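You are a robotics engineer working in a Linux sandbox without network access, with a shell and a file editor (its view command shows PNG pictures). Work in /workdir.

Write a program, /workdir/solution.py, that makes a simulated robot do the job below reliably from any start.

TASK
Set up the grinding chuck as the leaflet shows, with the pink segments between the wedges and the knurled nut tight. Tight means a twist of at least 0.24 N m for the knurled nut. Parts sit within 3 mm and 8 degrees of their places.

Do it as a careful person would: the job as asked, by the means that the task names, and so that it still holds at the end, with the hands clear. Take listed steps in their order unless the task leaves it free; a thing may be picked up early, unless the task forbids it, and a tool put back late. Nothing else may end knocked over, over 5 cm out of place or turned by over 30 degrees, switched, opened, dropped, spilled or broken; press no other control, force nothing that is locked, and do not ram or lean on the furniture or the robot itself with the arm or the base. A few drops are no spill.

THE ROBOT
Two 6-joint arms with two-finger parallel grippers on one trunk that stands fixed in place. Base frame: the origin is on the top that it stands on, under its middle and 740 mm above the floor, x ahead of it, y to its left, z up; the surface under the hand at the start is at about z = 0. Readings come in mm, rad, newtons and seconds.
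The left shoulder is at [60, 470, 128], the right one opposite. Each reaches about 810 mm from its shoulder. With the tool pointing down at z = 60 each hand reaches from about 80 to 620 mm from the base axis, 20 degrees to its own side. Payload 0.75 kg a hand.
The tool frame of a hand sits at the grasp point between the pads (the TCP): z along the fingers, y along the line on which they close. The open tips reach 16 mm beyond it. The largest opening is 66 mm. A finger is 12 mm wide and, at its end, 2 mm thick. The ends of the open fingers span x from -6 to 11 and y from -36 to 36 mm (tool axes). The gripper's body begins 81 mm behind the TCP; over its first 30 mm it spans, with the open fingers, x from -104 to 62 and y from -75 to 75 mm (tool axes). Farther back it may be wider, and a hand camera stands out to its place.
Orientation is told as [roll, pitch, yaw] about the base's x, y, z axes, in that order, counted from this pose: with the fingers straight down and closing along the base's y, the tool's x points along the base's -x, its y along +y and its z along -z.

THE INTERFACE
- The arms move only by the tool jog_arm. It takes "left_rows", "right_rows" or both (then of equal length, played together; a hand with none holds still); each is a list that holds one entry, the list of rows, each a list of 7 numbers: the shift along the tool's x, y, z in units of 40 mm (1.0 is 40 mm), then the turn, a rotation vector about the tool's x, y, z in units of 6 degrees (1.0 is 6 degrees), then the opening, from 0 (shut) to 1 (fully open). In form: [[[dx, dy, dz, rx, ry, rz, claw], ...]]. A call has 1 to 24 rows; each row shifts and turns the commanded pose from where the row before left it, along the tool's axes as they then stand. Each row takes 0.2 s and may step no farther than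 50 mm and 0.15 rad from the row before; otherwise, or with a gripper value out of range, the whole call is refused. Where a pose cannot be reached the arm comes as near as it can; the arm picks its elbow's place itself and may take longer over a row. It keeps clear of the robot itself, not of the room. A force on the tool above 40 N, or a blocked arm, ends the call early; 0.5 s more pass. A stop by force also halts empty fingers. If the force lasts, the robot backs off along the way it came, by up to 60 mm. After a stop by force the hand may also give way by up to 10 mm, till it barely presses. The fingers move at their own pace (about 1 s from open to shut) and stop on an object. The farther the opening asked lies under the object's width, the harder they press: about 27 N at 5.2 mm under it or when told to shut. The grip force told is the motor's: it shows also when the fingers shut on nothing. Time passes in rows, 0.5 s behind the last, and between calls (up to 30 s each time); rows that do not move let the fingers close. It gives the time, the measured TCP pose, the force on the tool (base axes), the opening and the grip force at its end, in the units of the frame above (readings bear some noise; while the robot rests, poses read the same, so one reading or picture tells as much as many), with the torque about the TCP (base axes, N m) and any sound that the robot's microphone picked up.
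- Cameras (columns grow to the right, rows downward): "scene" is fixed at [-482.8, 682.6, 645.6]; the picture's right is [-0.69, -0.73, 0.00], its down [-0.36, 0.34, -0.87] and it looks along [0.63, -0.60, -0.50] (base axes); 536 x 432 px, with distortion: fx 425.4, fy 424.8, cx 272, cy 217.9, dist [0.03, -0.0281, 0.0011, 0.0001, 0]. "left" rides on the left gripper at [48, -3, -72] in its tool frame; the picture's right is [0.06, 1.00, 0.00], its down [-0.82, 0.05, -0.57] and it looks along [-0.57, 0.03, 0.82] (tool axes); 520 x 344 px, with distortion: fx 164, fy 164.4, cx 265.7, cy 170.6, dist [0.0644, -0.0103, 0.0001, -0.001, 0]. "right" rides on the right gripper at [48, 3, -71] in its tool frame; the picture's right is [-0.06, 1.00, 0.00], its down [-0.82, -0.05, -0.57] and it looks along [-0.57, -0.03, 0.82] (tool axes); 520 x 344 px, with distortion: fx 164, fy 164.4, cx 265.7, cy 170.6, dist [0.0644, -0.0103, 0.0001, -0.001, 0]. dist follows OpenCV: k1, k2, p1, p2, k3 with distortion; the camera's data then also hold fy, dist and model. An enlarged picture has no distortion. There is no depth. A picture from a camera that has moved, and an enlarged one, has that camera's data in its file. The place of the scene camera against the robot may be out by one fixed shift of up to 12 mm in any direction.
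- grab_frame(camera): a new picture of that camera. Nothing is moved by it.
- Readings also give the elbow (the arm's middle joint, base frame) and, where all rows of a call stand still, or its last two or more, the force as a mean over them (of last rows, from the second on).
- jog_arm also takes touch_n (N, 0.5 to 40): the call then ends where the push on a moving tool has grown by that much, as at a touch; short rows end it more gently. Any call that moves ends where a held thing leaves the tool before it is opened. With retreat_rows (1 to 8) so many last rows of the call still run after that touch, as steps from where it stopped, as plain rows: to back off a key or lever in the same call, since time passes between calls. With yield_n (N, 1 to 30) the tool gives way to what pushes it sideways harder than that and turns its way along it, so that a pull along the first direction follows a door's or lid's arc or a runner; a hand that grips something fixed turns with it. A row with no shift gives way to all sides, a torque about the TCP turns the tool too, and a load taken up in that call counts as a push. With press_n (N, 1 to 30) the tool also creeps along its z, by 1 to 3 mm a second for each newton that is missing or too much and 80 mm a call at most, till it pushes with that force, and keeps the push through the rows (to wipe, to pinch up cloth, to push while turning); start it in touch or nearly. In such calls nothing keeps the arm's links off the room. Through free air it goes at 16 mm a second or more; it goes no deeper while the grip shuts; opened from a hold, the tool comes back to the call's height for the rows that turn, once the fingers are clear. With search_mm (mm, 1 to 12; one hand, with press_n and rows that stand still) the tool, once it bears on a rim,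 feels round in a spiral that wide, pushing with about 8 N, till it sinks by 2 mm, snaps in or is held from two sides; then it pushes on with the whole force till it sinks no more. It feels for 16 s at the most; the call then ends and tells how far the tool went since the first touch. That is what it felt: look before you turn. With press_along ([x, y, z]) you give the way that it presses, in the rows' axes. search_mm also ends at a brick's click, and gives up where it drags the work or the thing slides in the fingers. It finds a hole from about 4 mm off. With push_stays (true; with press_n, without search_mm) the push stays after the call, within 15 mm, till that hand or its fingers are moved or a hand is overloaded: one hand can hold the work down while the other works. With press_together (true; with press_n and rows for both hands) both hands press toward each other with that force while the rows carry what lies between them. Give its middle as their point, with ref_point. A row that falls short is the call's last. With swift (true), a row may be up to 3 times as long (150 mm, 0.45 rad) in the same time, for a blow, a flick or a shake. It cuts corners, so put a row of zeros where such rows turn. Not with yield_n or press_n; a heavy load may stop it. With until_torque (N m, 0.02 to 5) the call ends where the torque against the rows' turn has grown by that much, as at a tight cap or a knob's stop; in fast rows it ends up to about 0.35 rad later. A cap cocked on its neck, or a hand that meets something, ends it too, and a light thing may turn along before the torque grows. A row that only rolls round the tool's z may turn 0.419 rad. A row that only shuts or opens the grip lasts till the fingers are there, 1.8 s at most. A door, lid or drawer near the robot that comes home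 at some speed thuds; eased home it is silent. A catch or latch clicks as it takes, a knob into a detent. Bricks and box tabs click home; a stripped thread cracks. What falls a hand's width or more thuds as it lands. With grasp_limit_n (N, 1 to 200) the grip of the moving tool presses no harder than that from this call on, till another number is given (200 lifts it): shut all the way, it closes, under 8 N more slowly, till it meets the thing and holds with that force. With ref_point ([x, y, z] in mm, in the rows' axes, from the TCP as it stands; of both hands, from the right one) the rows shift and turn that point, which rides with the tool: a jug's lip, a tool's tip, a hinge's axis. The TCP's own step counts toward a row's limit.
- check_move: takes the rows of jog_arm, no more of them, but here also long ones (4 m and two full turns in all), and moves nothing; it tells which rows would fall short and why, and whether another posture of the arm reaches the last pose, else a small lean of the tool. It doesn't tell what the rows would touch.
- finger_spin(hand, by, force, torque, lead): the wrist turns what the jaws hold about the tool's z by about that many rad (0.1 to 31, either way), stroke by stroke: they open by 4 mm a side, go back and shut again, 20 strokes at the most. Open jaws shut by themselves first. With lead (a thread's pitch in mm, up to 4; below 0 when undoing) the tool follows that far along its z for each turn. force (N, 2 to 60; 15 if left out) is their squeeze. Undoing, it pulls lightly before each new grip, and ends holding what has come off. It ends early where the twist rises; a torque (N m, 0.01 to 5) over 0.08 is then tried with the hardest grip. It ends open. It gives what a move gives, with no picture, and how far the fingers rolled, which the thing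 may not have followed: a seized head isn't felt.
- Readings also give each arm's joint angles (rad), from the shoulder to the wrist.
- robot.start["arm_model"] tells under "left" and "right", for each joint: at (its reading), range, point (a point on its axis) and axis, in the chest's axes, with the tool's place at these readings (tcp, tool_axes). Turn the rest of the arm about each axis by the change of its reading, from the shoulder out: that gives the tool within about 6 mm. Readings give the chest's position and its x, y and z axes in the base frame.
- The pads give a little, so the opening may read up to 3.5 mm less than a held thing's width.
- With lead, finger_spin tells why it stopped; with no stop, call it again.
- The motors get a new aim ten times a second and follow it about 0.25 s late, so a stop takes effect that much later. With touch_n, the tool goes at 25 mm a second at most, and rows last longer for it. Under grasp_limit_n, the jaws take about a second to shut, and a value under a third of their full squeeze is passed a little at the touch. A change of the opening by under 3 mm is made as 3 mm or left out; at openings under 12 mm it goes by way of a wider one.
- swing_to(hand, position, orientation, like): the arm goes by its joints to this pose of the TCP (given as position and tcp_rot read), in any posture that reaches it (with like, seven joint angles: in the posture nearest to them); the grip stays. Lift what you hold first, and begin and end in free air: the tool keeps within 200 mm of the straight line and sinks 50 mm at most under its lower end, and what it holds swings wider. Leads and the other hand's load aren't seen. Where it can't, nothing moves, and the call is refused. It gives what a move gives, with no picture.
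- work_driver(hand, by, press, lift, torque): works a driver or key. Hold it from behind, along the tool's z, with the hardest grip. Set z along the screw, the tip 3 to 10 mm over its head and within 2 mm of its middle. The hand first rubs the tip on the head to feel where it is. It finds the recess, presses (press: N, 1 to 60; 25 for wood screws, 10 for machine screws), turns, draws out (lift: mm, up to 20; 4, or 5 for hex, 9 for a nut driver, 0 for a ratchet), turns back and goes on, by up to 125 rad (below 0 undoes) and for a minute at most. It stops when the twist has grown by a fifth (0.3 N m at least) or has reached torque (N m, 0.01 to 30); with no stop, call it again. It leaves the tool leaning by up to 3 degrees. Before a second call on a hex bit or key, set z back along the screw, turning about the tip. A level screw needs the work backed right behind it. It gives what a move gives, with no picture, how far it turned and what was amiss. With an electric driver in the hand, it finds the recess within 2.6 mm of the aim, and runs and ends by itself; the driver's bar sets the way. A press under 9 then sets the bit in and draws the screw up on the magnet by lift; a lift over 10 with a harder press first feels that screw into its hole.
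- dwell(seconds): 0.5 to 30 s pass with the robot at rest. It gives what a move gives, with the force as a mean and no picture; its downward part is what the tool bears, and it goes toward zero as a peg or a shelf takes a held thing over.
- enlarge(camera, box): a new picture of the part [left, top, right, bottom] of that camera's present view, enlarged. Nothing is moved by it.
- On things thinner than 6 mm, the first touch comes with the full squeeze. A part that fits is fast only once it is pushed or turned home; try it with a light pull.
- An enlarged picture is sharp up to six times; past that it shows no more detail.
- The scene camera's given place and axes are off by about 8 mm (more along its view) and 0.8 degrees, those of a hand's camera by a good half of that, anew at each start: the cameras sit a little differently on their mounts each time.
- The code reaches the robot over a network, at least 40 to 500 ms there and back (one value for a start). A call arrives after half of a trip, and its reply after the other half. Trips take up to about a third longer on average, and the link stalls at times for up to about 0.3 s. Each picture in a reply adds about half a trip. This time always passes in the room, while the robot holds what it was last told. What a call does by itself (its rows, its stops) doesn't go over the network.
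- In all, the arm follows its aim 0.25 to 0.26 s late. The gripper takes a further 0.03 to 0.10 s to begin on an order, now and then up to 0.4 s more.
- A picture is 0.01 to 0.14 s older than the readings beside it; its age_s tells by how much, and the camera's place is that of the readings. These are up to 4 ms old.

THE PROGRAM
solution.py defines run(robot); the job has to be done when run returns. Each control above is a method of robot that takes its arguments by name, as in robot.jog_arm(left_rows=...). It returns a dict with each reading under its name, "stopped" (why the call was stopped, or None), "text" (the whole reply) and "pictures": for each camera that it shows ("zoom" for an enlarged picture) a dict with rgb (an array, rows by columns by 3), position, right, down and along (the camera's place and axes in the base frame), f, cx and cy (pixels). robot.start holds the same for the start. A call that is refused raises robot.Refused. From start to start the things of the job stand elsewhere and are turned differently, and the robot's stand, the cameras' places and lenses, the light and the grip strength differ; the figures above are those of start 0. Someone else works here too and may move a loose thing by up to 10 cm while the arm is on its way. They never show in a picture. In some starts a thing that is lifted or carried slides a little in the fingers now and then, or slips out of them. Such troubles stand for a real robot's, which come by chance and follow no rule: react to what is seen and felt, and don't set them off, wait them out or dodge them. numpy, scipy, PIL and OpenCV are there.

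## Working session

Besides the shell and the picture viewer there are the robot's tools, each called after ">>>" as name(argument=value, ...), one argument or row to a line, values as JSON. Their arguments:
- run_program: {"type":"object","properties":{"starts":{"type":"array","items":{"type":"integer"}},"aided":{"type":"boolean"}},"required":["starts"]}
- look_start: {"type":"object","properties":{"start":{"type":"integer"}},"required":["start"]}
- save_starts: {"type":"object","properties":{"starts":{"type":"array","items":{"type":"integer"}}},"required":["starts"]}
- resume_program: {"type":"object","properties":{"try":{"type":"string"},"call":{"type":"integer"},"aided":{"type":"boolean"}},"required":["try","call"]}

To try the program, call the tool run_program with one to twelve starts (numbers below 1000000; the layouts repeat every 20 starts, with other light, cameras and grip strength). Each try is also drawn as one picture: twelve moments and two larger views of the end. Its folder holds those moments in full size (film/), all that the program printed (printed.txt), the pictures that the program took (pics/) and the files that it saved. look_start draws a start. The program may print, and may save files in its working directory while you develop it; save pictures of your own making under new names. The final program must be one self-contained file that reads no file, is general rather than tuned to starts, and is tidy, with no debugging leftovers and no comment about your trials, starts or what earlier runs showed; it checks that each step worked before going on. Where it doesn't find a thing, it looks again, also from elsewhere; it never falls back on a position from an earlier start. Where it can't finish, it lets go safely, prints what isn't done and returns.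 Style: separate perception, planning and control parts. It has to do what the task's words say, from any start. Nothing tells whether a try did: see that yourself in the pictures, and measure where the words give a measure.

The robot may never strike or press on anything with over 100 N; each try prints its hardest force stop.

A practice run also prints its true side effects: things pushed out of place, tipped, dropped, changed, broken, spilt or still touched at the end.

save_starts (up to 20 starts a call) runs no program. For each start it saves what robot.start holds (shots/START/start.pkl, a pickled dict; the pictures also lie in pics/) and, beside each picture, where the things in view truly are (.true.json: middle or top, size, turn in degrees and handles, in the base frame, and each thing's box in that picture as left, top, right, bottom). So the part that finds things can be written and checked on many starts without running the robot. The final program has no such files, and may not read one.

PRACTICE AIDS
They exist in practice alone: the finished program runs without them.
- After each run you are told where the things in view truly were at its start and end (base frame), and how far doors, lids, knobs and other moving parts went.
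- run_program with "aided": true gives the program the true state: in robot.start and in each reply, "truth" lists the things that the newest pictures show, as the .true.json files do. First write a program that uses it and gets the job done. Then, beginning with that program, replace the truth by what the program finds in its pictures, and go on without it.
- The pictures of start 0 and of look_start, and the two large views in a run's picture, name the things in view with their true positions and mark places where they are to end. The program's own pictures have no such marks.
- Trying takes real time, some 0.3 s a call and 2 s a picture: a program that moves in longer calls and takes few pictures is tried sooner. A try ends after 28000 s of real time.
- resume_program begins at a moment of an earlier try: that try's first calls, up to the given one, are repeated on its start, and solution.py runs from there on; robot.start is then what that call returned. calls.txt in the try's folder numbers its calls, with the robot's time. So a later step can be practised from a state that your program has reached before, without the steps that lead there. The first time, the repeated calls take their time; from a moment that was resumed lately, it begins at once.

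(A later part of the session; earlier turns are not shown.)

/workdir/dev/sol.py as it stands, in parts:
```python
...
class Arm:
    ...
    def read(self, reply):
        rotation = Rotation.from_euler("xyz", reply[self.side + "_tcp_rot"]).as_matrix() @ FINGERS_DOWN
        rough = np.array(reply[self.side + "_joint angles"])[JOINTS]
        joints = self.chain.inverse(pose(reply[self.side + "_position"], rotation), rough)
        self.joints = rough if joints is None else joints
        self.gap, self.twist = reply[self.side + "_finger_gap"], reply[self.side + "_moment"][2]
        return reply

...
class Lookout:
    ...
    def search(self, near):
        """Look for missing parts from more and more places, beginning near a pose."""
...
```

```bash
cd /workdir; for s in 401 404 409 412; do echo "--- $s"; grep 'DROP\|SHOVE\|STOP\|TROUBLE\|  ->' runs/054_start$s/trace.txt | cut -c1-175; done; cat /tmp/mc_se.txt /tmp/mc_we.txt /tmp/mc_wa.txt /tmp/mc_nu.txt
```

```text
--- 401
204 DROP steel wedge [ 68.3 -54.3] 53
206 TROUBLE in insert : dropped on purpose score 0.73
221   -> wedge [ 69.5 -55.9  11.1] lean 0 low -0.0 flat True 0.75 TRUTH [66.0, -56.0, 11.0] 0
473 DROP pink segment [57.8 27.4] 73
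475 TROUBLE in insert : dropped on purpose score 0.75
489   -> segment [84.6 62.6 10.2] lean 90 low 0.0 flat True 0.75 TRUTH [83.0, 62.0, 10.0] 90
568 DROP pink segment [76.8 31.5] 47
570 TROUBLE in insert : dropped on purpose score 0.72
592   -> segment [87.  61.9 10.3] lean 90 low 0.0 flat True 0.61 TRUTH [85.0, 61.0, 10.0] 90
783 == SHOVE pink segment left [87.  61.9 10.3] [86.2 65.  20. ] [ 66.  140.4  20. ] 15 press 12 -29
807   -> segment [82.2 89.8 10.1] lean 90 low 0.0 flat True 0.77 TRUTH [81.0, 89.0, 10.0] 90
822   -> segment [57.7 42.7 21.5] lean 90 low 0.0 flat False 0.81 TRUTH [56.0, 42.0, 22.0] 90
886 == SHOVE pink segment left [57.7 42.7 21.5] [58.6 39.4 39.3] [ 38.4 114.7  39.3] 15 press 12 -28
909   -> segment [55.9 42.  10.2] lean 90 low 0.0 flat True 0.73 TRUTH [54.0, 41.0, 10.0] 90
909 == SHOVE pink segment left [55.9 42.  10.2] [55.9 56.8 20.9] [ 55.9 134.8  20.9] 15 press 12 -26
935   -> segment [54.9 44.  10.2] lean 90 low 0.0 flat True 0.72 TRUTH [52.0, 43.0, 10.0] 90
935 == SHOVE pink segment left [54.9 44.  10.2] [54.9 58.7 20.1] [ 54.9 136.7  20.1] 15 press 12 -30
963   -> segment [54.5 42.3 10.2] lean 90 low 0.0 flat True 0.71 TRUTH [52.0, 42.0, 10.0] 90
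963 == SHOVE pink segment left [54.5 42.3 10.2] [51.1 60.3 20. ] [ 51.1 138.3  20. ] 15 press 12 -21
992   -> segment [50.4 57.3 10.4] lean 90 low 0.0 flat True 0.81 TRUTH [48.0, 57.0, 10.0] 90
1138 DROP thick washer [ 84.1 -62. ] 87
1140 TROUBLE in insert : dropped on purpose score 0.75
1154   -> washer [ 91.6 -51.5   4. ] lean 0 low -0.0 flat True 0.68 TRUTH [88.0, -52.0, 4.0] 0
1289 TROUBLE in insert : the knurled nut does not go into its place score 0.38
1385 TROUBLE in insert : the knurled nut does not go into its place score 0.38
--- 404
120 TROUBLE in see_part : the steel wedge is not where it was score 0.04
136   -> wedge [  48.1 -230.4   11. ] lean 0 low -0.0 flat True 0.83 TRUTH [53.0, -231.0, 11.0] 0
260 DROP steel wedge [ 72.6 -65.2] 68
262 TROUBLE in insert : dropped on purpose score 0.83
276   -> wedge [ 72.4 -67.9  11. ] lean 0 low 0.0 flat True 0.85 TRUTH [76.0, -68.0, 11.0] 0
514 DROP pink segment [76.5 53.3] 45
516 TROUBLE in insert : dropped on purpose score 0.76
539   -> segment [55.  80.1 10.5] lean 90 low 0.0 flat True 0.84 TRUTH [57.0, 81.0, 10.0] 90
557 DROP pink segment [64.7 62.8] 88
559 TROUBLE in insert : dropped on purpose score 0.83
575   -> segment [48.9 79.6 10.6] lean 90 low 0.0 flat True 0.84 TRUTH [51.0, 80.0, 10.0] 90
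629  STOP stopped in row 10 (left hand): the held thing left the tool; the commanded  [-0.5, 1.0, -0.1] [ 83.5 312.4 143.2]
629 TROUBLE in travel : the left arm stopped in row 10 (left hand): the held thing left the tool score 0.7
645   -> segment [ 90.7 279.8  10.6] lean 90 low 0.0 flat True 0.82 TRUTH [92.0, 280.0, 10.0] 90
767 DROP thick washer [72.  69.8] 65
769 TROUBLE in insert : dropped on purpose score 0.84
783   -> washer [69.5 71.   4.1] lean 0 low 0.0 flat True 0.8 TRUTH [72.0, 72.0, 4.0] 0
892 TROUBLE in insert : the thick washer does not go into its place score 0.5
895  STOP stopped in row 12 (left hand): the force on the tool passed its limit at 46 [-1.4, 1.0, -5.4] [213.4 186.6  33.9]
895 TROUBLE in travel : the left arm stopped in row 12 (left hand): the force on the tool passed its limit at 46 N (the readings are from after the stop) score 0.5
898  STOP stopped in row 1 (left hand): the force on the tool passed its limit at 40  [0.5, -0.2, -1.9] [213.7 185.3  36.1]
927   -> washer [223.3 180.6   4. ] lean 0 low -0.0 flat True 0.82 TRUTH [225.0, 182.0, 4.0] 0
--- 409
189 DROP steel wedge [ 74.2 -46.8] 73
191 TROUBLE in insert : dropped on purpose score 0.77
214   -> wedge [ 75.8 -47.2  11. ] lean 0 low 0.0 flat True 0.84 TRUTH [78.0, -47.0, 11.0] 0
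283 == SHOVE steel wedge right [ 75.8 -47.2  11. ] [ 76.9 -51.3  22.1] [  97.1 -126.6   22.1] 0 press 12 -34
301   -> wedge [ 87.8 -83.1  10.1] lean 90 low 0.0 flat True 0.75 TRUTH [90.0, -83.0, 10.0] 90
493 DROP pink segment [82.7 55.3] 59
495 TROUBLE in insert : dropped on purpose score 0.74
545   -> segment [93.2 50.6 32.9] lean 19 low 0.0 flat False 0.82 TRUTH [95.0, 51.0, 33.0] 19
561 DROP pink segment [75.6 45.5] 90
563 TROUBLE in insert : dropped on purpose score 0.73
685   -> segment [58.2 11.2 20.2] lean 90 low 0.0 flat False 0.72 TRUTH [60.0, 12.0, 20.0] 90
735 TROUBLE in see_part : there is less room round the pink segment than it seemed score 0.32
742 == SHOVE pink segment left [97.1 51.2 33. ] [103.5  58.8  65.2] [ 64.5 126.4  65.2] 0 press 12 -18
763   -> segment [40.6 94.7 10.6] lean 90 low 0.0 flat True 0.77 TRUTH [43.0, 95.0, 10.0] 90
824 == SHOVE pink segment left [58.2 11.2 20.2] [61.5 27.7 39.3] [ 61.5 105.7  39.3] 15 press 12 3
854   -> segment [60.3 11.4 17.6] lean 90 low 0.0 flat True 0.63 TRUTH [62.0, 11.0, 17.0] 90
854 == SHOVE pink segment left [60.3 11.4 17.6] [57.8 29.4 37.5] [ 78.  104.7  37.5] 30 press 12 32
885   -> segment [60.6 14.3 17.6] lean 90 low 0.0 flat True 0.66 TRUTH [62.0, 14.0, 17.0] 90
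885 == SHOVE pink segment left [60.6 14.3 17.6] [59.7 30.9 38.2] [ 39.5 106.2  38.2] 30 press 12 26
910   -> segment [60.8 14.6 17.8] lean 90 low 0.0 flat True 0.65 TRUTH [62.0, 15.0, 17.0] 90
910 == SHOVE pink segment left [60.8 14.6 17.8] [55.  35.7 35.6] [ 75.2 111.   35.6] 45 press 12 30
938   -> segment [59.7 26.1 17.6] lean 90 low 0.0 flat True 0.64 TRUTH [61.0, 26.0, 17.0] 90
1062 DROP thick washer [ 66.3 -46.9] 77
1064 TROUBLE in insert : dropped on purpose score 0.81
1080   -> washer [ 68.2 -48.9   4.1] lean 0 low 0.0 flat True 0.76 TRUTH [70.0, -49.0, 4.0] 0
--- 412
187 TROUBLE in see_part : the steel wedge is not where it was score 0.01
200   -> wedge [  96.4 -111.4   11. ] lean 0 low 0.0 flat True 0.78 TRUTH [100.0, -110.0, 11.0] 0
215 DROP steel wedge [ 81.2 -50. ] 72
217 TROUBLE in insert : dropped on purpose score 0.76
239   -> wedge [ 80.4 -51.9  11. ] lean 0 low -0.0 flat True 0.81 TRUTH [84.0, -51.0, 11.0] 0
480 DROP pink segment [69.4 40.5] 85
482 TROUBLE in insert : dropped on purpose score 0.8
537   -> segment [77.8 50.2 32.9] lean 21 low 0.0 flat False 0.78 TRUTH [81.0, 51.0, 33.0] 21
548 TROUBLE in pick : the fingers did not shut on the pink segment score 0.76
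571   -> segment [70.3 49.9 10.2] lean 90 low 0.0 flat True 0.82 TRUTH [74.0, 51.0, 10.0] 90
585 DROP pink segment [78.3 35. ] 74
587 TROUBLE in insert : dropped on purpose score 0.85
642   -> segment [71.  50.7 10.2] lean 90 low 0.0 flat True 0.64 TRUTH [74.0, 52.0, 10.0] 90
803 == SHOVE pink segment left [71.  50.7 10.2] [71.  65.5 21.6] [ 71.  143.5  21.6] 0 press 12 -34
829   -> segment [70.8 55.1 10.1] lean 90 low 0.0 flat True 0.65 TRUTH [74.0, 56.0, 10.0] 90
1012 == SHOVE pink segment left [70.8 55.1 10.1] [70.8 69.8 21.4] [ 70.8 147.8  21.4] 0 press 12 -41
1041   -> segment [70.6 60.8 10.1] lean 90 low 0.0 flat True 0.64 TRUTH [74.0, 62.0, 10.0] 90
1224 == SHOVE pink segment left [70.6 60.8 10.1] [70.6 57.4 20.6] [ 70.6 135.4  20.6] 0 press 12 -34
1253   -> segment [ 80.4 120.3  10.3] lean 90 low 0.0 flat True 0.77 TRUTH [83.0, 122.0, 10.0] 90
1264   -> segment [89.6 44.9 32. ] lean 0 low 0.0 flat True 0.79 TRUTH [92.0, 47.0, 32.0] 0
1310 TROUBLE in follow_chuck : the chuck is not where it was score 0.15
1451 DROP thick washer [ 80.1 -72.1] 59
1453 TROUBLE in insert : dropped on purpose score 0.76
1467   -> washer [ 82.2 -73.9   4. ] lean 0 low 0.0 flat True 0.75 TRUTH [86.0, -73.0, 4.0] 0
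{'D0': 20, 'S0': 21, 'T0': 64}
{'D0': 13, 'S0': 17, 'T0': 50}
{'D0': 27, 'S0': 21, 'S1.5': 1, 'T0': 1}
{'D0': 8, 'S0': 20, 'T0': 22}
```

```bash
cd /workdir; awk '$1>=1205 && $1<=1440' runs/054_start401/trace.txt | grep -v ' seat segment' | cut -c1-130 | head -75
```

```text
1209  lower -0.8 [1.7, 5.0, 10.8]
1211  held 0.66 [-0.1 -0.7  0.2  0.1  0.2  0.2] 22.5
1211  aim [ 0.4  0.6 -0.5 -0.   0.6 -0.1] chuck 0.41 [ 0.2  0.   0.  -0.  -0.1 -0.1]
1216  seat washer 0 True 0.72 216 [0.3 0.5 0.1 0.3 0.  0.5]
1216 == knurled nut right seat 0 tilt 1 0 width 32 from [ 298.5 -278.6    7.7] up 1.0 t 2252
1220  part 0.73 [-0.5  0.6 -0.8 -0.4  0.4  0.4]
1223  part 0.71 [-0.2  0.6 -0.5 -0.2  0.3  1.5]
1232  held 0.78 [-0.1  0.3 -0.4 -0.1 -0.1  0.1] 31.1
1236  held 0.78 [-0.1  0.2 -0.1  0.1  0.   0.1] 31.1
1236  aim [ 1.7 -1.1 18.6  0.2  1.  -0.4] chuck 0.38 [-0.3  0.2 -1.7  0.6  0.7  0.3]
1240  held 0.78 [-0.2  0.2 -0.1  0.1  0.1  0.5] 31.1
1240  aim [ 0.1  0.3 18.1 -0.1 -0.   0.3] chuck 0.37 [-0.6  0.3 -2.   0.4  0.8  0.4]
1243  lower 1.8 [3.2, 12.7, 17.4]
1245  held 0.79 [-0.3 -0.5 -0.1  0.2  1.   0.3] 31.1
1245  aim [ 0.2 -0.3  9.8  0.1  0.9 -0.2] chuck 0.36 [-0.5 -0.  -1.8  0.4  0.7  0.3]
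1249  held 0.79 [-0.3 -0.4 -0.3  0.4  1.1  0.1] 31.1
1249  aim [-0.2  0.8 18.5  0.   0.9 -0.7] chuck 0.37 [-0.9 -0.4 -2.7  0.2  0.9  0.3]
1258  held 0.78 [-0.3 -0.5 -0.2  0.4  1.1 -0.1] 31.1
1258  aim [-0.2  0.1 16.4  0.1  0.1 -0. ] chuck 0.38 [-0.8  0.1 -2.   0.4  0.8  0.3]
1260  lower 1.5 [3.9, 12.5, 16.7]
1262  held 0.79 [-0.5 -0.5 -0.3  0.7  2.1 -0.2] 31.3
1262  aim [ 0.2 -0.3  9.8  0.1  1.  -0.3] chuck 0.37 [-0.9  0.  -2.1  0.3  0.8  0.4]
1266  held 0.78 [-0.5 -0.6 -0.8  0.7  2.1 -0.4] 31.3
1266  aim [-0.2  0.5 19.3  0.4  0.8 -1.9] chuck 0.36 [-0.9 -0.2 -2.2  0.2  0.8  0.2]
1270  held 0.77 [-0.5 -0.6 -0.7  0.7  2.1 -0.6] 31.3
1270  aim [ 0.2 -0.  18.4  0.   0.2 -0.2] chuck 0.38 [-0.8 -0.1 -2.1  0.4  0.8  0.4]
1273  lower 1.7 [-0.9, -3.4, 8.1]
1275  held 0.78 [-0.7 -0.8 -0.8  1.3  3.2 -0.6] 31.3
1275  aim [ 0.1 -0.3  9.8  0.1  0.9  0. ] chuck 0.37 [-0.6 -0.1 -2.   0.4  0.8  0.4]
1279  held 0.76 [-0.7 -1.5 -2.7  1.   3.1 -0.4] 31.3
1279  aim [ 0.5 -1.1 17.4  0.1  0.8 -2.6] chuck 0.39 [-0.7 -0.3 -2.6  0.3  0.9  0.4]
1282  held 0.76 [-0.7 -1.5 -2.7  1.   3.1 -0.2] 31.3
1282  aim [ 0.5  0.7 17.4 -0.1  0.1  0.1] chuck 0.38 [-0.8  0.2 -2.4  0.4  0.9  0.4]
1285  lower 2.3 [4.3, 9.5, 16.6]
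1287  held 0.76 [-0.9 -1.6 -2.8  1.1  4.2  0.2] 31.3
1287  aim [ 0.2 -0.3 10.   0.1  1.1  0.3] chuck 0.38 [-0.8 -0.1 -1.9  0.5  0.9  0.4]
1289 TROUBLE in insert : the knurled nut does not go into its place score 0.38
1289  recover 31.3 True
1293  held 0.8 [-0.9 -2.  -4.5  0.9  4.   0.4] 31.3
1293  aim [-2.4 -1.3  8.5 -0.3  0.   0.2] chuck 0.38 [-0.8 -0.1 -1.9  0.5  0.9  0.4]
1296  held 0.79 [-0.9 -1.9 -4.5  1.   4.   0.7] 31.3
1296  aim [ 0.1  1.2 12.5  0.4 -0.   0.3] chuck 0.38 [-0.8 -0.1 -1.9  0.5  0.9  0.4]
1299  lower -0.1 [2.2, 3.1, 7.4]
1307  inspect 0.44 [167.9   0.9   0.7  -0.3   0.2   1.1]
1307  seat nut 0 False 0.4 286 [ -0.1   0.5 -10.9   1.7   0.6   0.4]
1307 == knurled nut right seat 0 tilt 0 0 width 32 from [ 220.  -180.     7.5] up 1.0 t 2363
1311  part 0.74 [ 0.6 -0.3  0.2  0.  -0.  -0.5]
1314  part 0.73 [-0.7  0.2 -1.  -0.1 -0.   0.7]
1320  held 0.77 [ 0.2 -0.7 -0.3 -0.3  0.1 -0.1] 31.1
1324  held 0.78 [ 0.2 -0.7 -0.  -0.1  0.2 -0. ] 31.1
1324  aim [-0.3 -1.2 20.   0.1  0.6 -0.6] chuck 0.34 [-0.7 -0.1 -1.7  0.3  0.5  0.3]
1327  held 0.78 [ 0.2 -0.7  0.  -0.1  0.3  0.1] 31.1
1327  aim [ 0.8  0.2 16.9  0.1  0.5 -0.2] chuck 0.37 [-0.6 -0.3 -2.3  0.4  0.8  0.3]
1329  lower 2.0 [4.1, 11.3, 16.9]
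1331  held 0.79 [ 0.1 -0.9 -0.2 -0.4  1.3  0.3] 31.1
1331  aim [ 0.3 -0.2  9.8 -0.4  0.8  0.3] chuck 0.37 [-0.6 -0.2 -2.   0.4  0.8  0.3]
1335  held 0.77 [ 0.1 -0.9 -0.3 -0.3  1.4  0.5] 31.1
1335  aim [-0.1 -0.7 20.9 -0.6  0.6 -0.3] chuck 0.38 [-0.5 -0.1 -2.4  0.3  0.8  0.4]
1342  held 0.77 [ 0.1 -0.9 -0.3 -0.3  1.4  0.6] 31.1
1342  aim [-0.2  0.1 17.3 -0.1 -0.   0.3] chuck 0.38 [-0.7 -0.1 -2.   0.4  0.8  0.3]
1344  lower 1.6 [3.1, 12.4, 16.7]
1346  held 0.78 [ 0.3 -1.6 -0.4 -0.7  2.4  0.7] 31.3
1346  aim [ 0.3 -0.2  9.8 -0.4  0.9  0.2] chuck 0.37 [-0.8 -0.3 -2.   0.3  0.8  0.4]
1350  held 0.77 [ 0.3 -1.5 -0.5 -0.6  2.4  0.7] 31.3
1350  aim [ 0.8 -0.7 21.7 -0.2  0.6 -0.9] chuck 0.36 [-0.6 -0.3 -2.4  0.2  0.7  0.3]
1355  held 0.76 [ 0.3 -1.5 -0.5 -0.6  2.4  0.8] 31.3
1355  aim [-0.   0.4 16.4  0.1  0.2  0.1] chuck 0.38 [-0.7 -0.  -2.   0.4  0.8  0.3]
1357  lower 1.8 [1.0, 9.2, 17.6]
1359  held 0.78 [ 0.5 -2.2 -0.6 -1.1  3.4  0.7] 31.3
1359  aim [ 0.3 -0.2  9.9 -0.4  0.9  0.1] chuck 0.38 [-0.9 -0.2 -1.9  0.4  0.9  0.4]
1363  held 0.76 [ 0.5 -2.  -0.9 -0.7  2.8  0.6] 31.3
1363  aim [-0.9 -0.7 20.7  1.  -1.2 -1.3] chuck 0.35 [ 0.2 -0.6 -1.5 -0.5 -0.7  0.1]
1371  unsettled [1.2 1.1 0.3]
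1373  held 0.76 [ 0.5 -2.  -0.9 -0.6  2.7  0.8] 31.3
1373  aim [ 0.3 -0.7 19.1 -1.   1.3  0.2] chuck 0.38 [-0.8 -0.2 -2.1  0.3  0.8  0.3]
```

```bash
cd /workdir; awk '$1>=783 && $1<=975' runs/054_start404/trace.txt | grep -v ' seat segment\| held' | cut -c1-150 | head -60
```

```text
783   -> washer [69.5 71.   4.1] lean 0 low 0.0 flat True 0.8 TRUTH [72.0, 72.0, 4.0] 0
783 == thick washer left seat 0 tilt 24 24 width 24 from [69.5 71.   4.1] up 1.0 t 1266
787  part 0.83 [-0.5  0.3  0.4 -0.2 -0.1  0.3]
790  part 0.81 [-0.7 -0.2 -0.6  0.1 -0.1  1.7]
804  aim [-1.   1.6 25.1 -0.2 -0.3  0.2] chuck 0.5 [-0.2 -0.9  0.2  0.3  0.4  0. ]
812  unsettled [ 1.3 -2.   0.3]
814  aim [-1.2  0.5 23.7  0.1  0.4  0.1] chuck 0.5 [-0.3 -0.7 -0.5  0.3  0.3  0.1]
822  unsettled [ 1.4 -0.5  0.4]
824  aim [ 0.9 -0.1 24.2 -0.  -0.1  0.5] chuck 0.5 [-0.2 -1.3 -0.3  0.2  0.3 -0. ]
829  aim [ 0.1  0.1 25.4 -0.1  0.2  0.3] chuck 0.51 [-0.4 -0.9 -0.7  0.3  0.4  0. ]
834  lower 10.8 [-0.8, 3.6, 13.3]
836  aim [-0.   1.4 10.6 28.2  0.4 -0.1] chuck 0.43 [ 0.   0.   0.9 -0.5 -0.  -0. ]
839  aim [-0.3  1.  24.5 27.9  0.4 -0.2] chuck 0.55 [ 0.   1.4 -0.9  0.2  0.1  0.2]
849  aim [-0.1  0.9 24.8 -0.2 -0.2  0.3] chuck 0.56 [-0.1  0.3 -0.4 -0.   0.1 -0.1]
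852  aim [-0.1 -0.1 25.  -0.1  0.1  0.2] chuck 0.56 [ 0.1  0.6 -0.8  0.   0.1 -0. ]
858  lower 7.0 [-2.7, 10.6, 13.0]
860  aim [-0.2  2.5  8.4 19.8 -0.1  0.3] chuck 0.48 [-0.4  0.6 -0.5  0.1  0.1 -0.3]
863  aim [-0.7  1.3 25.1 18.7 -0.1 -0.1] chuck 0.58 [-0.2  0.9 -1.3  0.1  0.1  0. ]
867  aim [ 0.9  0.2 24.8 -0.2  0.2  0.4] chuck 0.53 [-0.8  0.9 -0.6  0.4  0.1 -0.3]
876  aim [ 0.4 -0.4 25.8 -0.1  0.2  0. ] chuck 0.56 [-0.9  1.1 -0.7  0.3  0.  -0.3]
879  lower 26.1 [-2.6, 7.1, 16.4]
881  aim [ 0.  -0.9 26.3 -1.   0.1 -0.1] chuck 0.56 [-0.6  0.2 -0.8  0.1  0.1 -0.1]
884  aim [ 0.  -0.9 26.2 -1.8  0.2 -0.1] chuck 0.51 [-0.2  0.4 -0.4  0.5  0.  -0.1]
887  aim [ 0.4  0.4 24.9  0.1  0.   0. ] chuck 0.57 [-0.6  0.3 -0.8  0.3  0.  -0. ]
889  lower 26.0 [-0.1, 6.6, 9.3]
891  aim [ 0.3 -1.  26.  -0.9  0.3  0.9] chuck 0.5 [-0.4  0.1 -0.7  0.2  0.1 -0.6]
892 TROUBLE in insert : the thick washer does not go into its place score 0.5
892  recover 22.9 True
895  STOP stopped in row 12 (left hand): the force on the tool passed its limit at 46 [-1.4, 1.0, -5.4] [213.4 186.6  33.9]
895 TROUBLE in travel : the left arm stopped in row 12 (left hand): the force on the tool passed its limit at 46 N (the readings are from after the st
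897  lower 22.3 [-6.6, 17.7, 33.7]
898  STOP stopped in row 1 (left hand): the force on the tool passed its limit at 40  [0.5, -0.2, -1.9] [213.7 185.3  36.1]
904  inspect 0.55 [162.2  -1.4  -0.6   0.5   0.1  -0.2]
904  seat washer 0 False 0.33 203 [-2.3  3.4  2.6 -0.5 -0.3 -0.2]
904  search ['thick washer']
921  take_in - + was(224,181)
921  examine washer [223.6 180.7   4. ] lean 0 low -0.0 flat True
927   -> washer [223.3 180.6   4. ] lean 0 low -0.0 flat True 0.82 TRUTH [225.0, 182.0, 4.0] 0
927 == thick washer left seat 0 tilt 0 0 width 24 from [223.3 180.6   4. ] up 1.0 t 1505
932  part 0.82 [-0.   0.5 -0.  -0.1  0.1 -0.4]
935  part 0.8 [-0.5 -0.1 -0.7 -0.1  0.1  0.4]
944  aim [-0.5 -2.4 24.6 -0.8 -0.2 -0.4] chuck 0.51 [ 0.4  1.5 -0.3  0.6  0.1  0.2]
953  aim [ 0.1 -0.3 25.2 -0.3  0.1  0. ] chuck 0.51 [ 0.3  1.8 -0.8  0.7  0.1  0.3]
958  lower 1.1 [0.9, -3.8, 8.8]
960  aim [ 0.2  0.3  0.7  1.8 -0.9  0.3] chuck 0.47 [ 0.3  1.6 -0.3  0.6 -0.   0.2]
965  seat washer 0 True 0.84 212 [ 0.3 -0.1  0.8 -0.6  0.1 -0. ]
965 == knurled nut right seat 0 tilt 1 0 width 32 from [ 220.9 -278.6    7.7] up 1.0 t 1560
972  part 0.87 [-0.7  1.2 -0.8 -0.   0.2  0.9]
975  part 0.82 [-0.3 -0.1 -0.1  0.   0.4 -1.2]
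```

```bash
cd /workdir; python3 - <<'E'
import glob,re,numpy as np
rows=[]
for f in sorted(glob.glob('runs/*/trace.txt')):
    L=open(f).read().split('\n'); nut=False; seq=None
    for l in L:
        if '==' in l or 'TROUBLE' in l or 'seat nut' in l:
            if seq: rows.append((f[5:17],seq,'OK' if 'seat nut 0 True' in l else l[:40]))
            seq=None
            if '==' in l: nut='knurled nut' in l and 'seat 0' in l
        elif nut and ' lower ' in l:
            if seq: rows.append((f[5:17],seq,'again'))
            seq=[]
        elif nut and seq is not None and ' aim ' in l:
            v=[float(x) for x in re.search(r'\[(.*?)\]',l)[1].split()]; c=re.findall(r'\[(.*?)\]',l)
            if len(seq)<2 and len(c)>1: seq.append((round(np.hypot(*v[:2]),1),v[2],float(c[1].split()[2])))
ok=np.array([[*r[1][0],*r[1][1]] for r in rows if r[2]=='OK' and len(r[1])==2]); np.set_printoptions(precision=1,suppress=True)
print(len(ok)); 
for q in(0,5,50,95,100): print(q,np.percentile(ok,q,axis=0),np.percentile(ok[:,4]-ok[:,1],q).round(1))
for r in rows:
    if r[2]!='OK': print(r)
E
```

```text
59
0 [ 0.   7.5 -2.1  0.   6.4 -2.2] -3.0
5 [ 0.2  7.9 -1.7  0.1  6.5 -1.6] -2.0
50 [ 0.7  8.3 -0.7  0.5  7.  -0.8] -1.3
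95 [ 1.2  9.2 -0.2  1.   8.  -0.2] -0.6
100 [ 1.8  9.7 -0.1  1.2  8.3  0. ] 0.3
('020_start60/', [(np.float64(0.1), 8.3, -0.9), (np.float64(0.8), 17.0, -0.9)], 'again')
('020_start60/', [(np.float64(0.1), 8.5, -1.1), (np.float64(1.7), 14.6, -1.1)], 'again')
('020_start60/', [(np.float64(0.2), 8.5, -1.0), (np.float64(0.2), 16.0, -1.2)], 'again')
('020_start60/', [(np.float64(0.2), 8.5, -1.1), (np.float64(0.6), 16.0, -0.9)], '753 TROUBLE in insert : the knurled nut ')
('020_start60/', [(np.float64(0.1), 8.3, -0.8), (np.float64(0.1), 15.4, -0.9)], 'again')
('020_start60/', [(np.float64(0.1), 8.3, -0.7), (np.float64(0.9), 15.2, -0.9)], 'again')
('020_start60/', [(np.float64(0.1), 8.2, -0.8), (np.float64(0.9), 17.6, -0.7)], 'again')
('020_start60/', [(np.float64(0.1), 8.2, -0.7), (np.float64(1.5), 17.2, -0.8)], '820 TROUBLE in insert : the knurled nut ')
('020_start61/', [(np.float64(0.6), 8.2, -0.9)], '676 TROUBLE in see_held : the knurled nu')
('020_start64/', [(np.float64(0.6), 8.1, -0.9), (np.float64(0.5), 7.6, -1.5)], '734 TROUBLE in start_thread : the nut do')
('020_start68/', [(np.float64(0.3), 8.7, -1.2), (np.float64(1.1), 15.4, -1.6)], 'again')
('020_start68/', [(np.float64(0.2), 8.8, -1.4), (np.float64(0.1), 15.9, -1.6)], 'again')
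('020_start68/', [(np.float64(0.2), 8.8, -1.4), (np.float64(0.2), 16.8, -1.9)], 'again')
('020_start68/', [(np.float64(0.2), 8.7, -1.0), (np.float64(0.1), 15.8, -1.9)], '798 TROUBLE in insert : the knurled nut ')
('020_start68/', [(np.float64(0.4), 8.6, -1.1), (np.float64(1.1), 16.1, -2.5)], 'again')
('020_start68/', [(np.float64(0.5), 8.5, -0.9), (np.float64(0.8), 15.9, -1.3)], 'again')
('020_start68/', [(np.float64(0.4), 8.5, -1.0), (np.float64(1.3), 16.6, -2.0)], 'again')
('020_start68/', [(np.float64(0.4), 8.4, -0.8), (np.float64(1.1), 17.3, -1.2)], '865 TROUBLE in insert : the knurled nut ')
('020_start68/', [(np.float64(0.7), 8.5, -1.0), (np.float64(1.5), 17.3, -1.8)], 'again')
('020_start68/', [(np.float64(0.7), 8.5, -1.0), (np.float64(0.5), 16.9, -1.6)], 'again')
('020_start68/', [(np.float64(0.7), 8.6, -0.9), (np.float64(0.7), 17.0, -1.4)], 'again')
('020_start68/', [(np.float64(0.7), 8.5, -1.0), (np.float64(2.2), 18.8, -1.2)], '940 TROUBLE in insert : the knurled nut ')
('020_start68/', [(np.float64(0.9), 8.2, -0.7), (np.float64(0.8), 12.9, -1.1)], 'again')
('020_start68/', [(np.float64(0.9), 8.3, -0.8), (np.float64(1.0), 15.2, -0.7)], 'again')
('020_start68/', [(np.float64(1.0), 8.3, -0.8), (np.float64(0.2), 15.3, -0.8)], 'again')
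('020_start68/', [(np.float64(0.9), 8.3, -0.5), (np.float64(1.4), 17.7, -1.4)], '1022 TROUBLE in insert : the knurled nut')
('020_start68/', [(np.float64(0.5), 8.3, -0.8), (np.float64(0.6), 15.7, -1.4)], 'again')
('020_start68/', [(np.float64(0.5), 8.3, -0.6), (np.float64(0.9), 16.1, -1.3)], 'again')
('020_start68/', [(np.float64(0.5), 8.3, -0.7), (np.float64(0.5), 15.3, -1.2)], 'again')
('020_start68/', [(np.float64(0.5), 8.4, -0.7), (np.float64(0.5), 15.3, -1.2)], '1085 TROUBLE in insert : the knurled nut')
('020_start68/', [(np.float64(0.4), 8.0, -0.4)], '1127 TROUBLE in see_held : the knurled n')
('020_start94/', [(np.float64(0.3), 7.9, -0.3)], '601 TROUBLE in see_held : the knurled nu')
('020_start97/', [(np.float64(0.8), 7.6, -0.3)], '627 TROUBLE in see_held : the knurled nu')
('054_start401', [(np.float64(0.4), 9.8, -1.8), (np.float64(0.8), 18.5, -2.7)], 'again')
('054_start401', [(np.float64(0.4), 9.8, -2.1), (np.float64(0.5), 19.3, -2.2)], 'again')
('054_start401', [(np.float64(0.3), 9.8, -2.0), (np.float64(1.2), 17.4, -2.6)], 'again')
('054_start401', [(np.float64(0.4), 10.0, -1.9)], '1289 TROUBLE in insert : the knurled nut')
('054_start401', [(np.float64(0.4), 9.8, -2.0), (np.float64(0.7), 20.9, -2.4)], 'again')
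('054_start401', [(np.float64(0.4), 9.8, -2.0), (np.float64(1.1), 21.7, -2.4)], 'again')
('054_start401', [(np.float64(0.4), 9.9, -1.9), (np.float64(1.1), 20.7, -1.5)], 'again')
('054_start401', [(np.float64(0.2), 9.8, -1.9)], '1385 TROUBLE in insert : the knurled nut')
```

```bash
cd /workdir; python3 - <<'E'
import glob,re,numpy as np
fin=[];seat={}; goes={}; sc={}
for f in sorted(glob.glob('runs/0[3-5]*/trace.txt')):
    L=open(f).read().split('\n'); kind=None
    for i,l in enumerate(L):
        if '==' in l: kind=l.split()[3] if len(l.split())>3 else None
        if ' tighten ' in l and ' regrip' in L[i-1]: fin.append(float(L[i-1].split()[3]))
        m=re.search(r' seat (\w+) \d True ([\d.]+) \d+ \[(.*?)\]',l)
        if m: seat.setdefault(m[1],[]).append([float(m[2])]+[float(x) for x in m[3].split()][:3])
        m=re.search(r'chuck ([\d.]+) \[',l)
        if m and ' aim ' in l: sc.setdefault(kind,[]).append(float(m[1]))
        m=re.search(r' (inspect|regrip|part|held) ([\d.]+) ',l)
        if m: sc.setdefault(m[1]+' '+str(kind),[]).append(float(m[2]))
np.set_printoptions(precision=2,suppress=True,linewidth=200)
print('nut final z',len(fin),np.percentile(fin,[0,5,50,95,100]))
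for k,v in seat.items():
    v=np.array(v); print(k,len(v),'score',np.percentile(v[:,0],[0,1,5,50]),'aside',np.percentile(np.hypot(v[:,1],v[:,2]),[50,99,100]),'z',np.percentile(v[:,3],[0,1,50,99,100]))
for k,v in sorted(sc.items(),key=str): print(k,len(v),np.percentile(v,[0,1,5,50]))
E
```

```text
nut final z 60 [-0.66 -0.51 -0.23  0.2   0.71]
wedge 201 score [0.75 0.76 0.78 0.84] aside [0.36 1.21 1.5 ] z [-0.4 -0.3  0.4  1.2  1.6]
segment 641 score [0.43 0.52 0.58 0.7 ] aside [0.64 1.82 2.21] z [-1.   -0.76  0.2   2.2   3.  ]
clamp 35 score [0.49 0.5  0.51 0.63] aside [0.63 1.17 1.2 ] z [0.   0.   0.7  2.23 2.3 ]
washer 34 score [0.7  0.7  0.71 0.77] aside [0.58 1.25 1.27] z [0.   0.03 0.6  1.37 1.4 ]
nut 33 score [0.43 0.54 0.79 0.85] aside [0.5  1.34 1.43] z [-9.   -3.94  7.4   8.54  8.6 ]
clamp 107 [0.35 0.35 0.39 0.49]
held clamp 145 [0.48 0.49 0.51 0.63]
held nut 189 [0.76 0.76 0.77 0.84]
held segment 885 [0.59 0.66 0.68 0.75]
held washer 162 [0.64 0.65 0.68 0.8 ]
held wedge 821 [0.66 0.72 0.75 0.81]
inspect nut 3 [0.43 0.43 0.43 0.44]
inspect segment 49 [0.44 0.44 0.46 0.54]
inspect t 26 [0.41 0.41 0.42 0.51]
inspect washer 2 [0.52 0.52 0.52 0.54]
inspect wedge 4 [0.59 0.59 0.59 0.61]
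nut 152 [0.34 0.36 0.37 0.46]
part clamp 75 [0.59 0.62 0.63 0.7 ]
part nut 75 [0.7  0.71 0.73 0.78]
part segment 523 [0.59 0.64 0.67 0.74]
part washer 94 [0.62 0.63 0.66 0.74]
part wedge 440 [0.62 0.67 0.69 0.78]
regrip t 220 [0.7  0.7  0.72 0.8 ]
segment 622 [0.36 0.42 0.46 0.54]
washer 115 [0.33 0.37 0.41 0.48]
wedge 606 [0.36 0.48 0.53 0.64]
```

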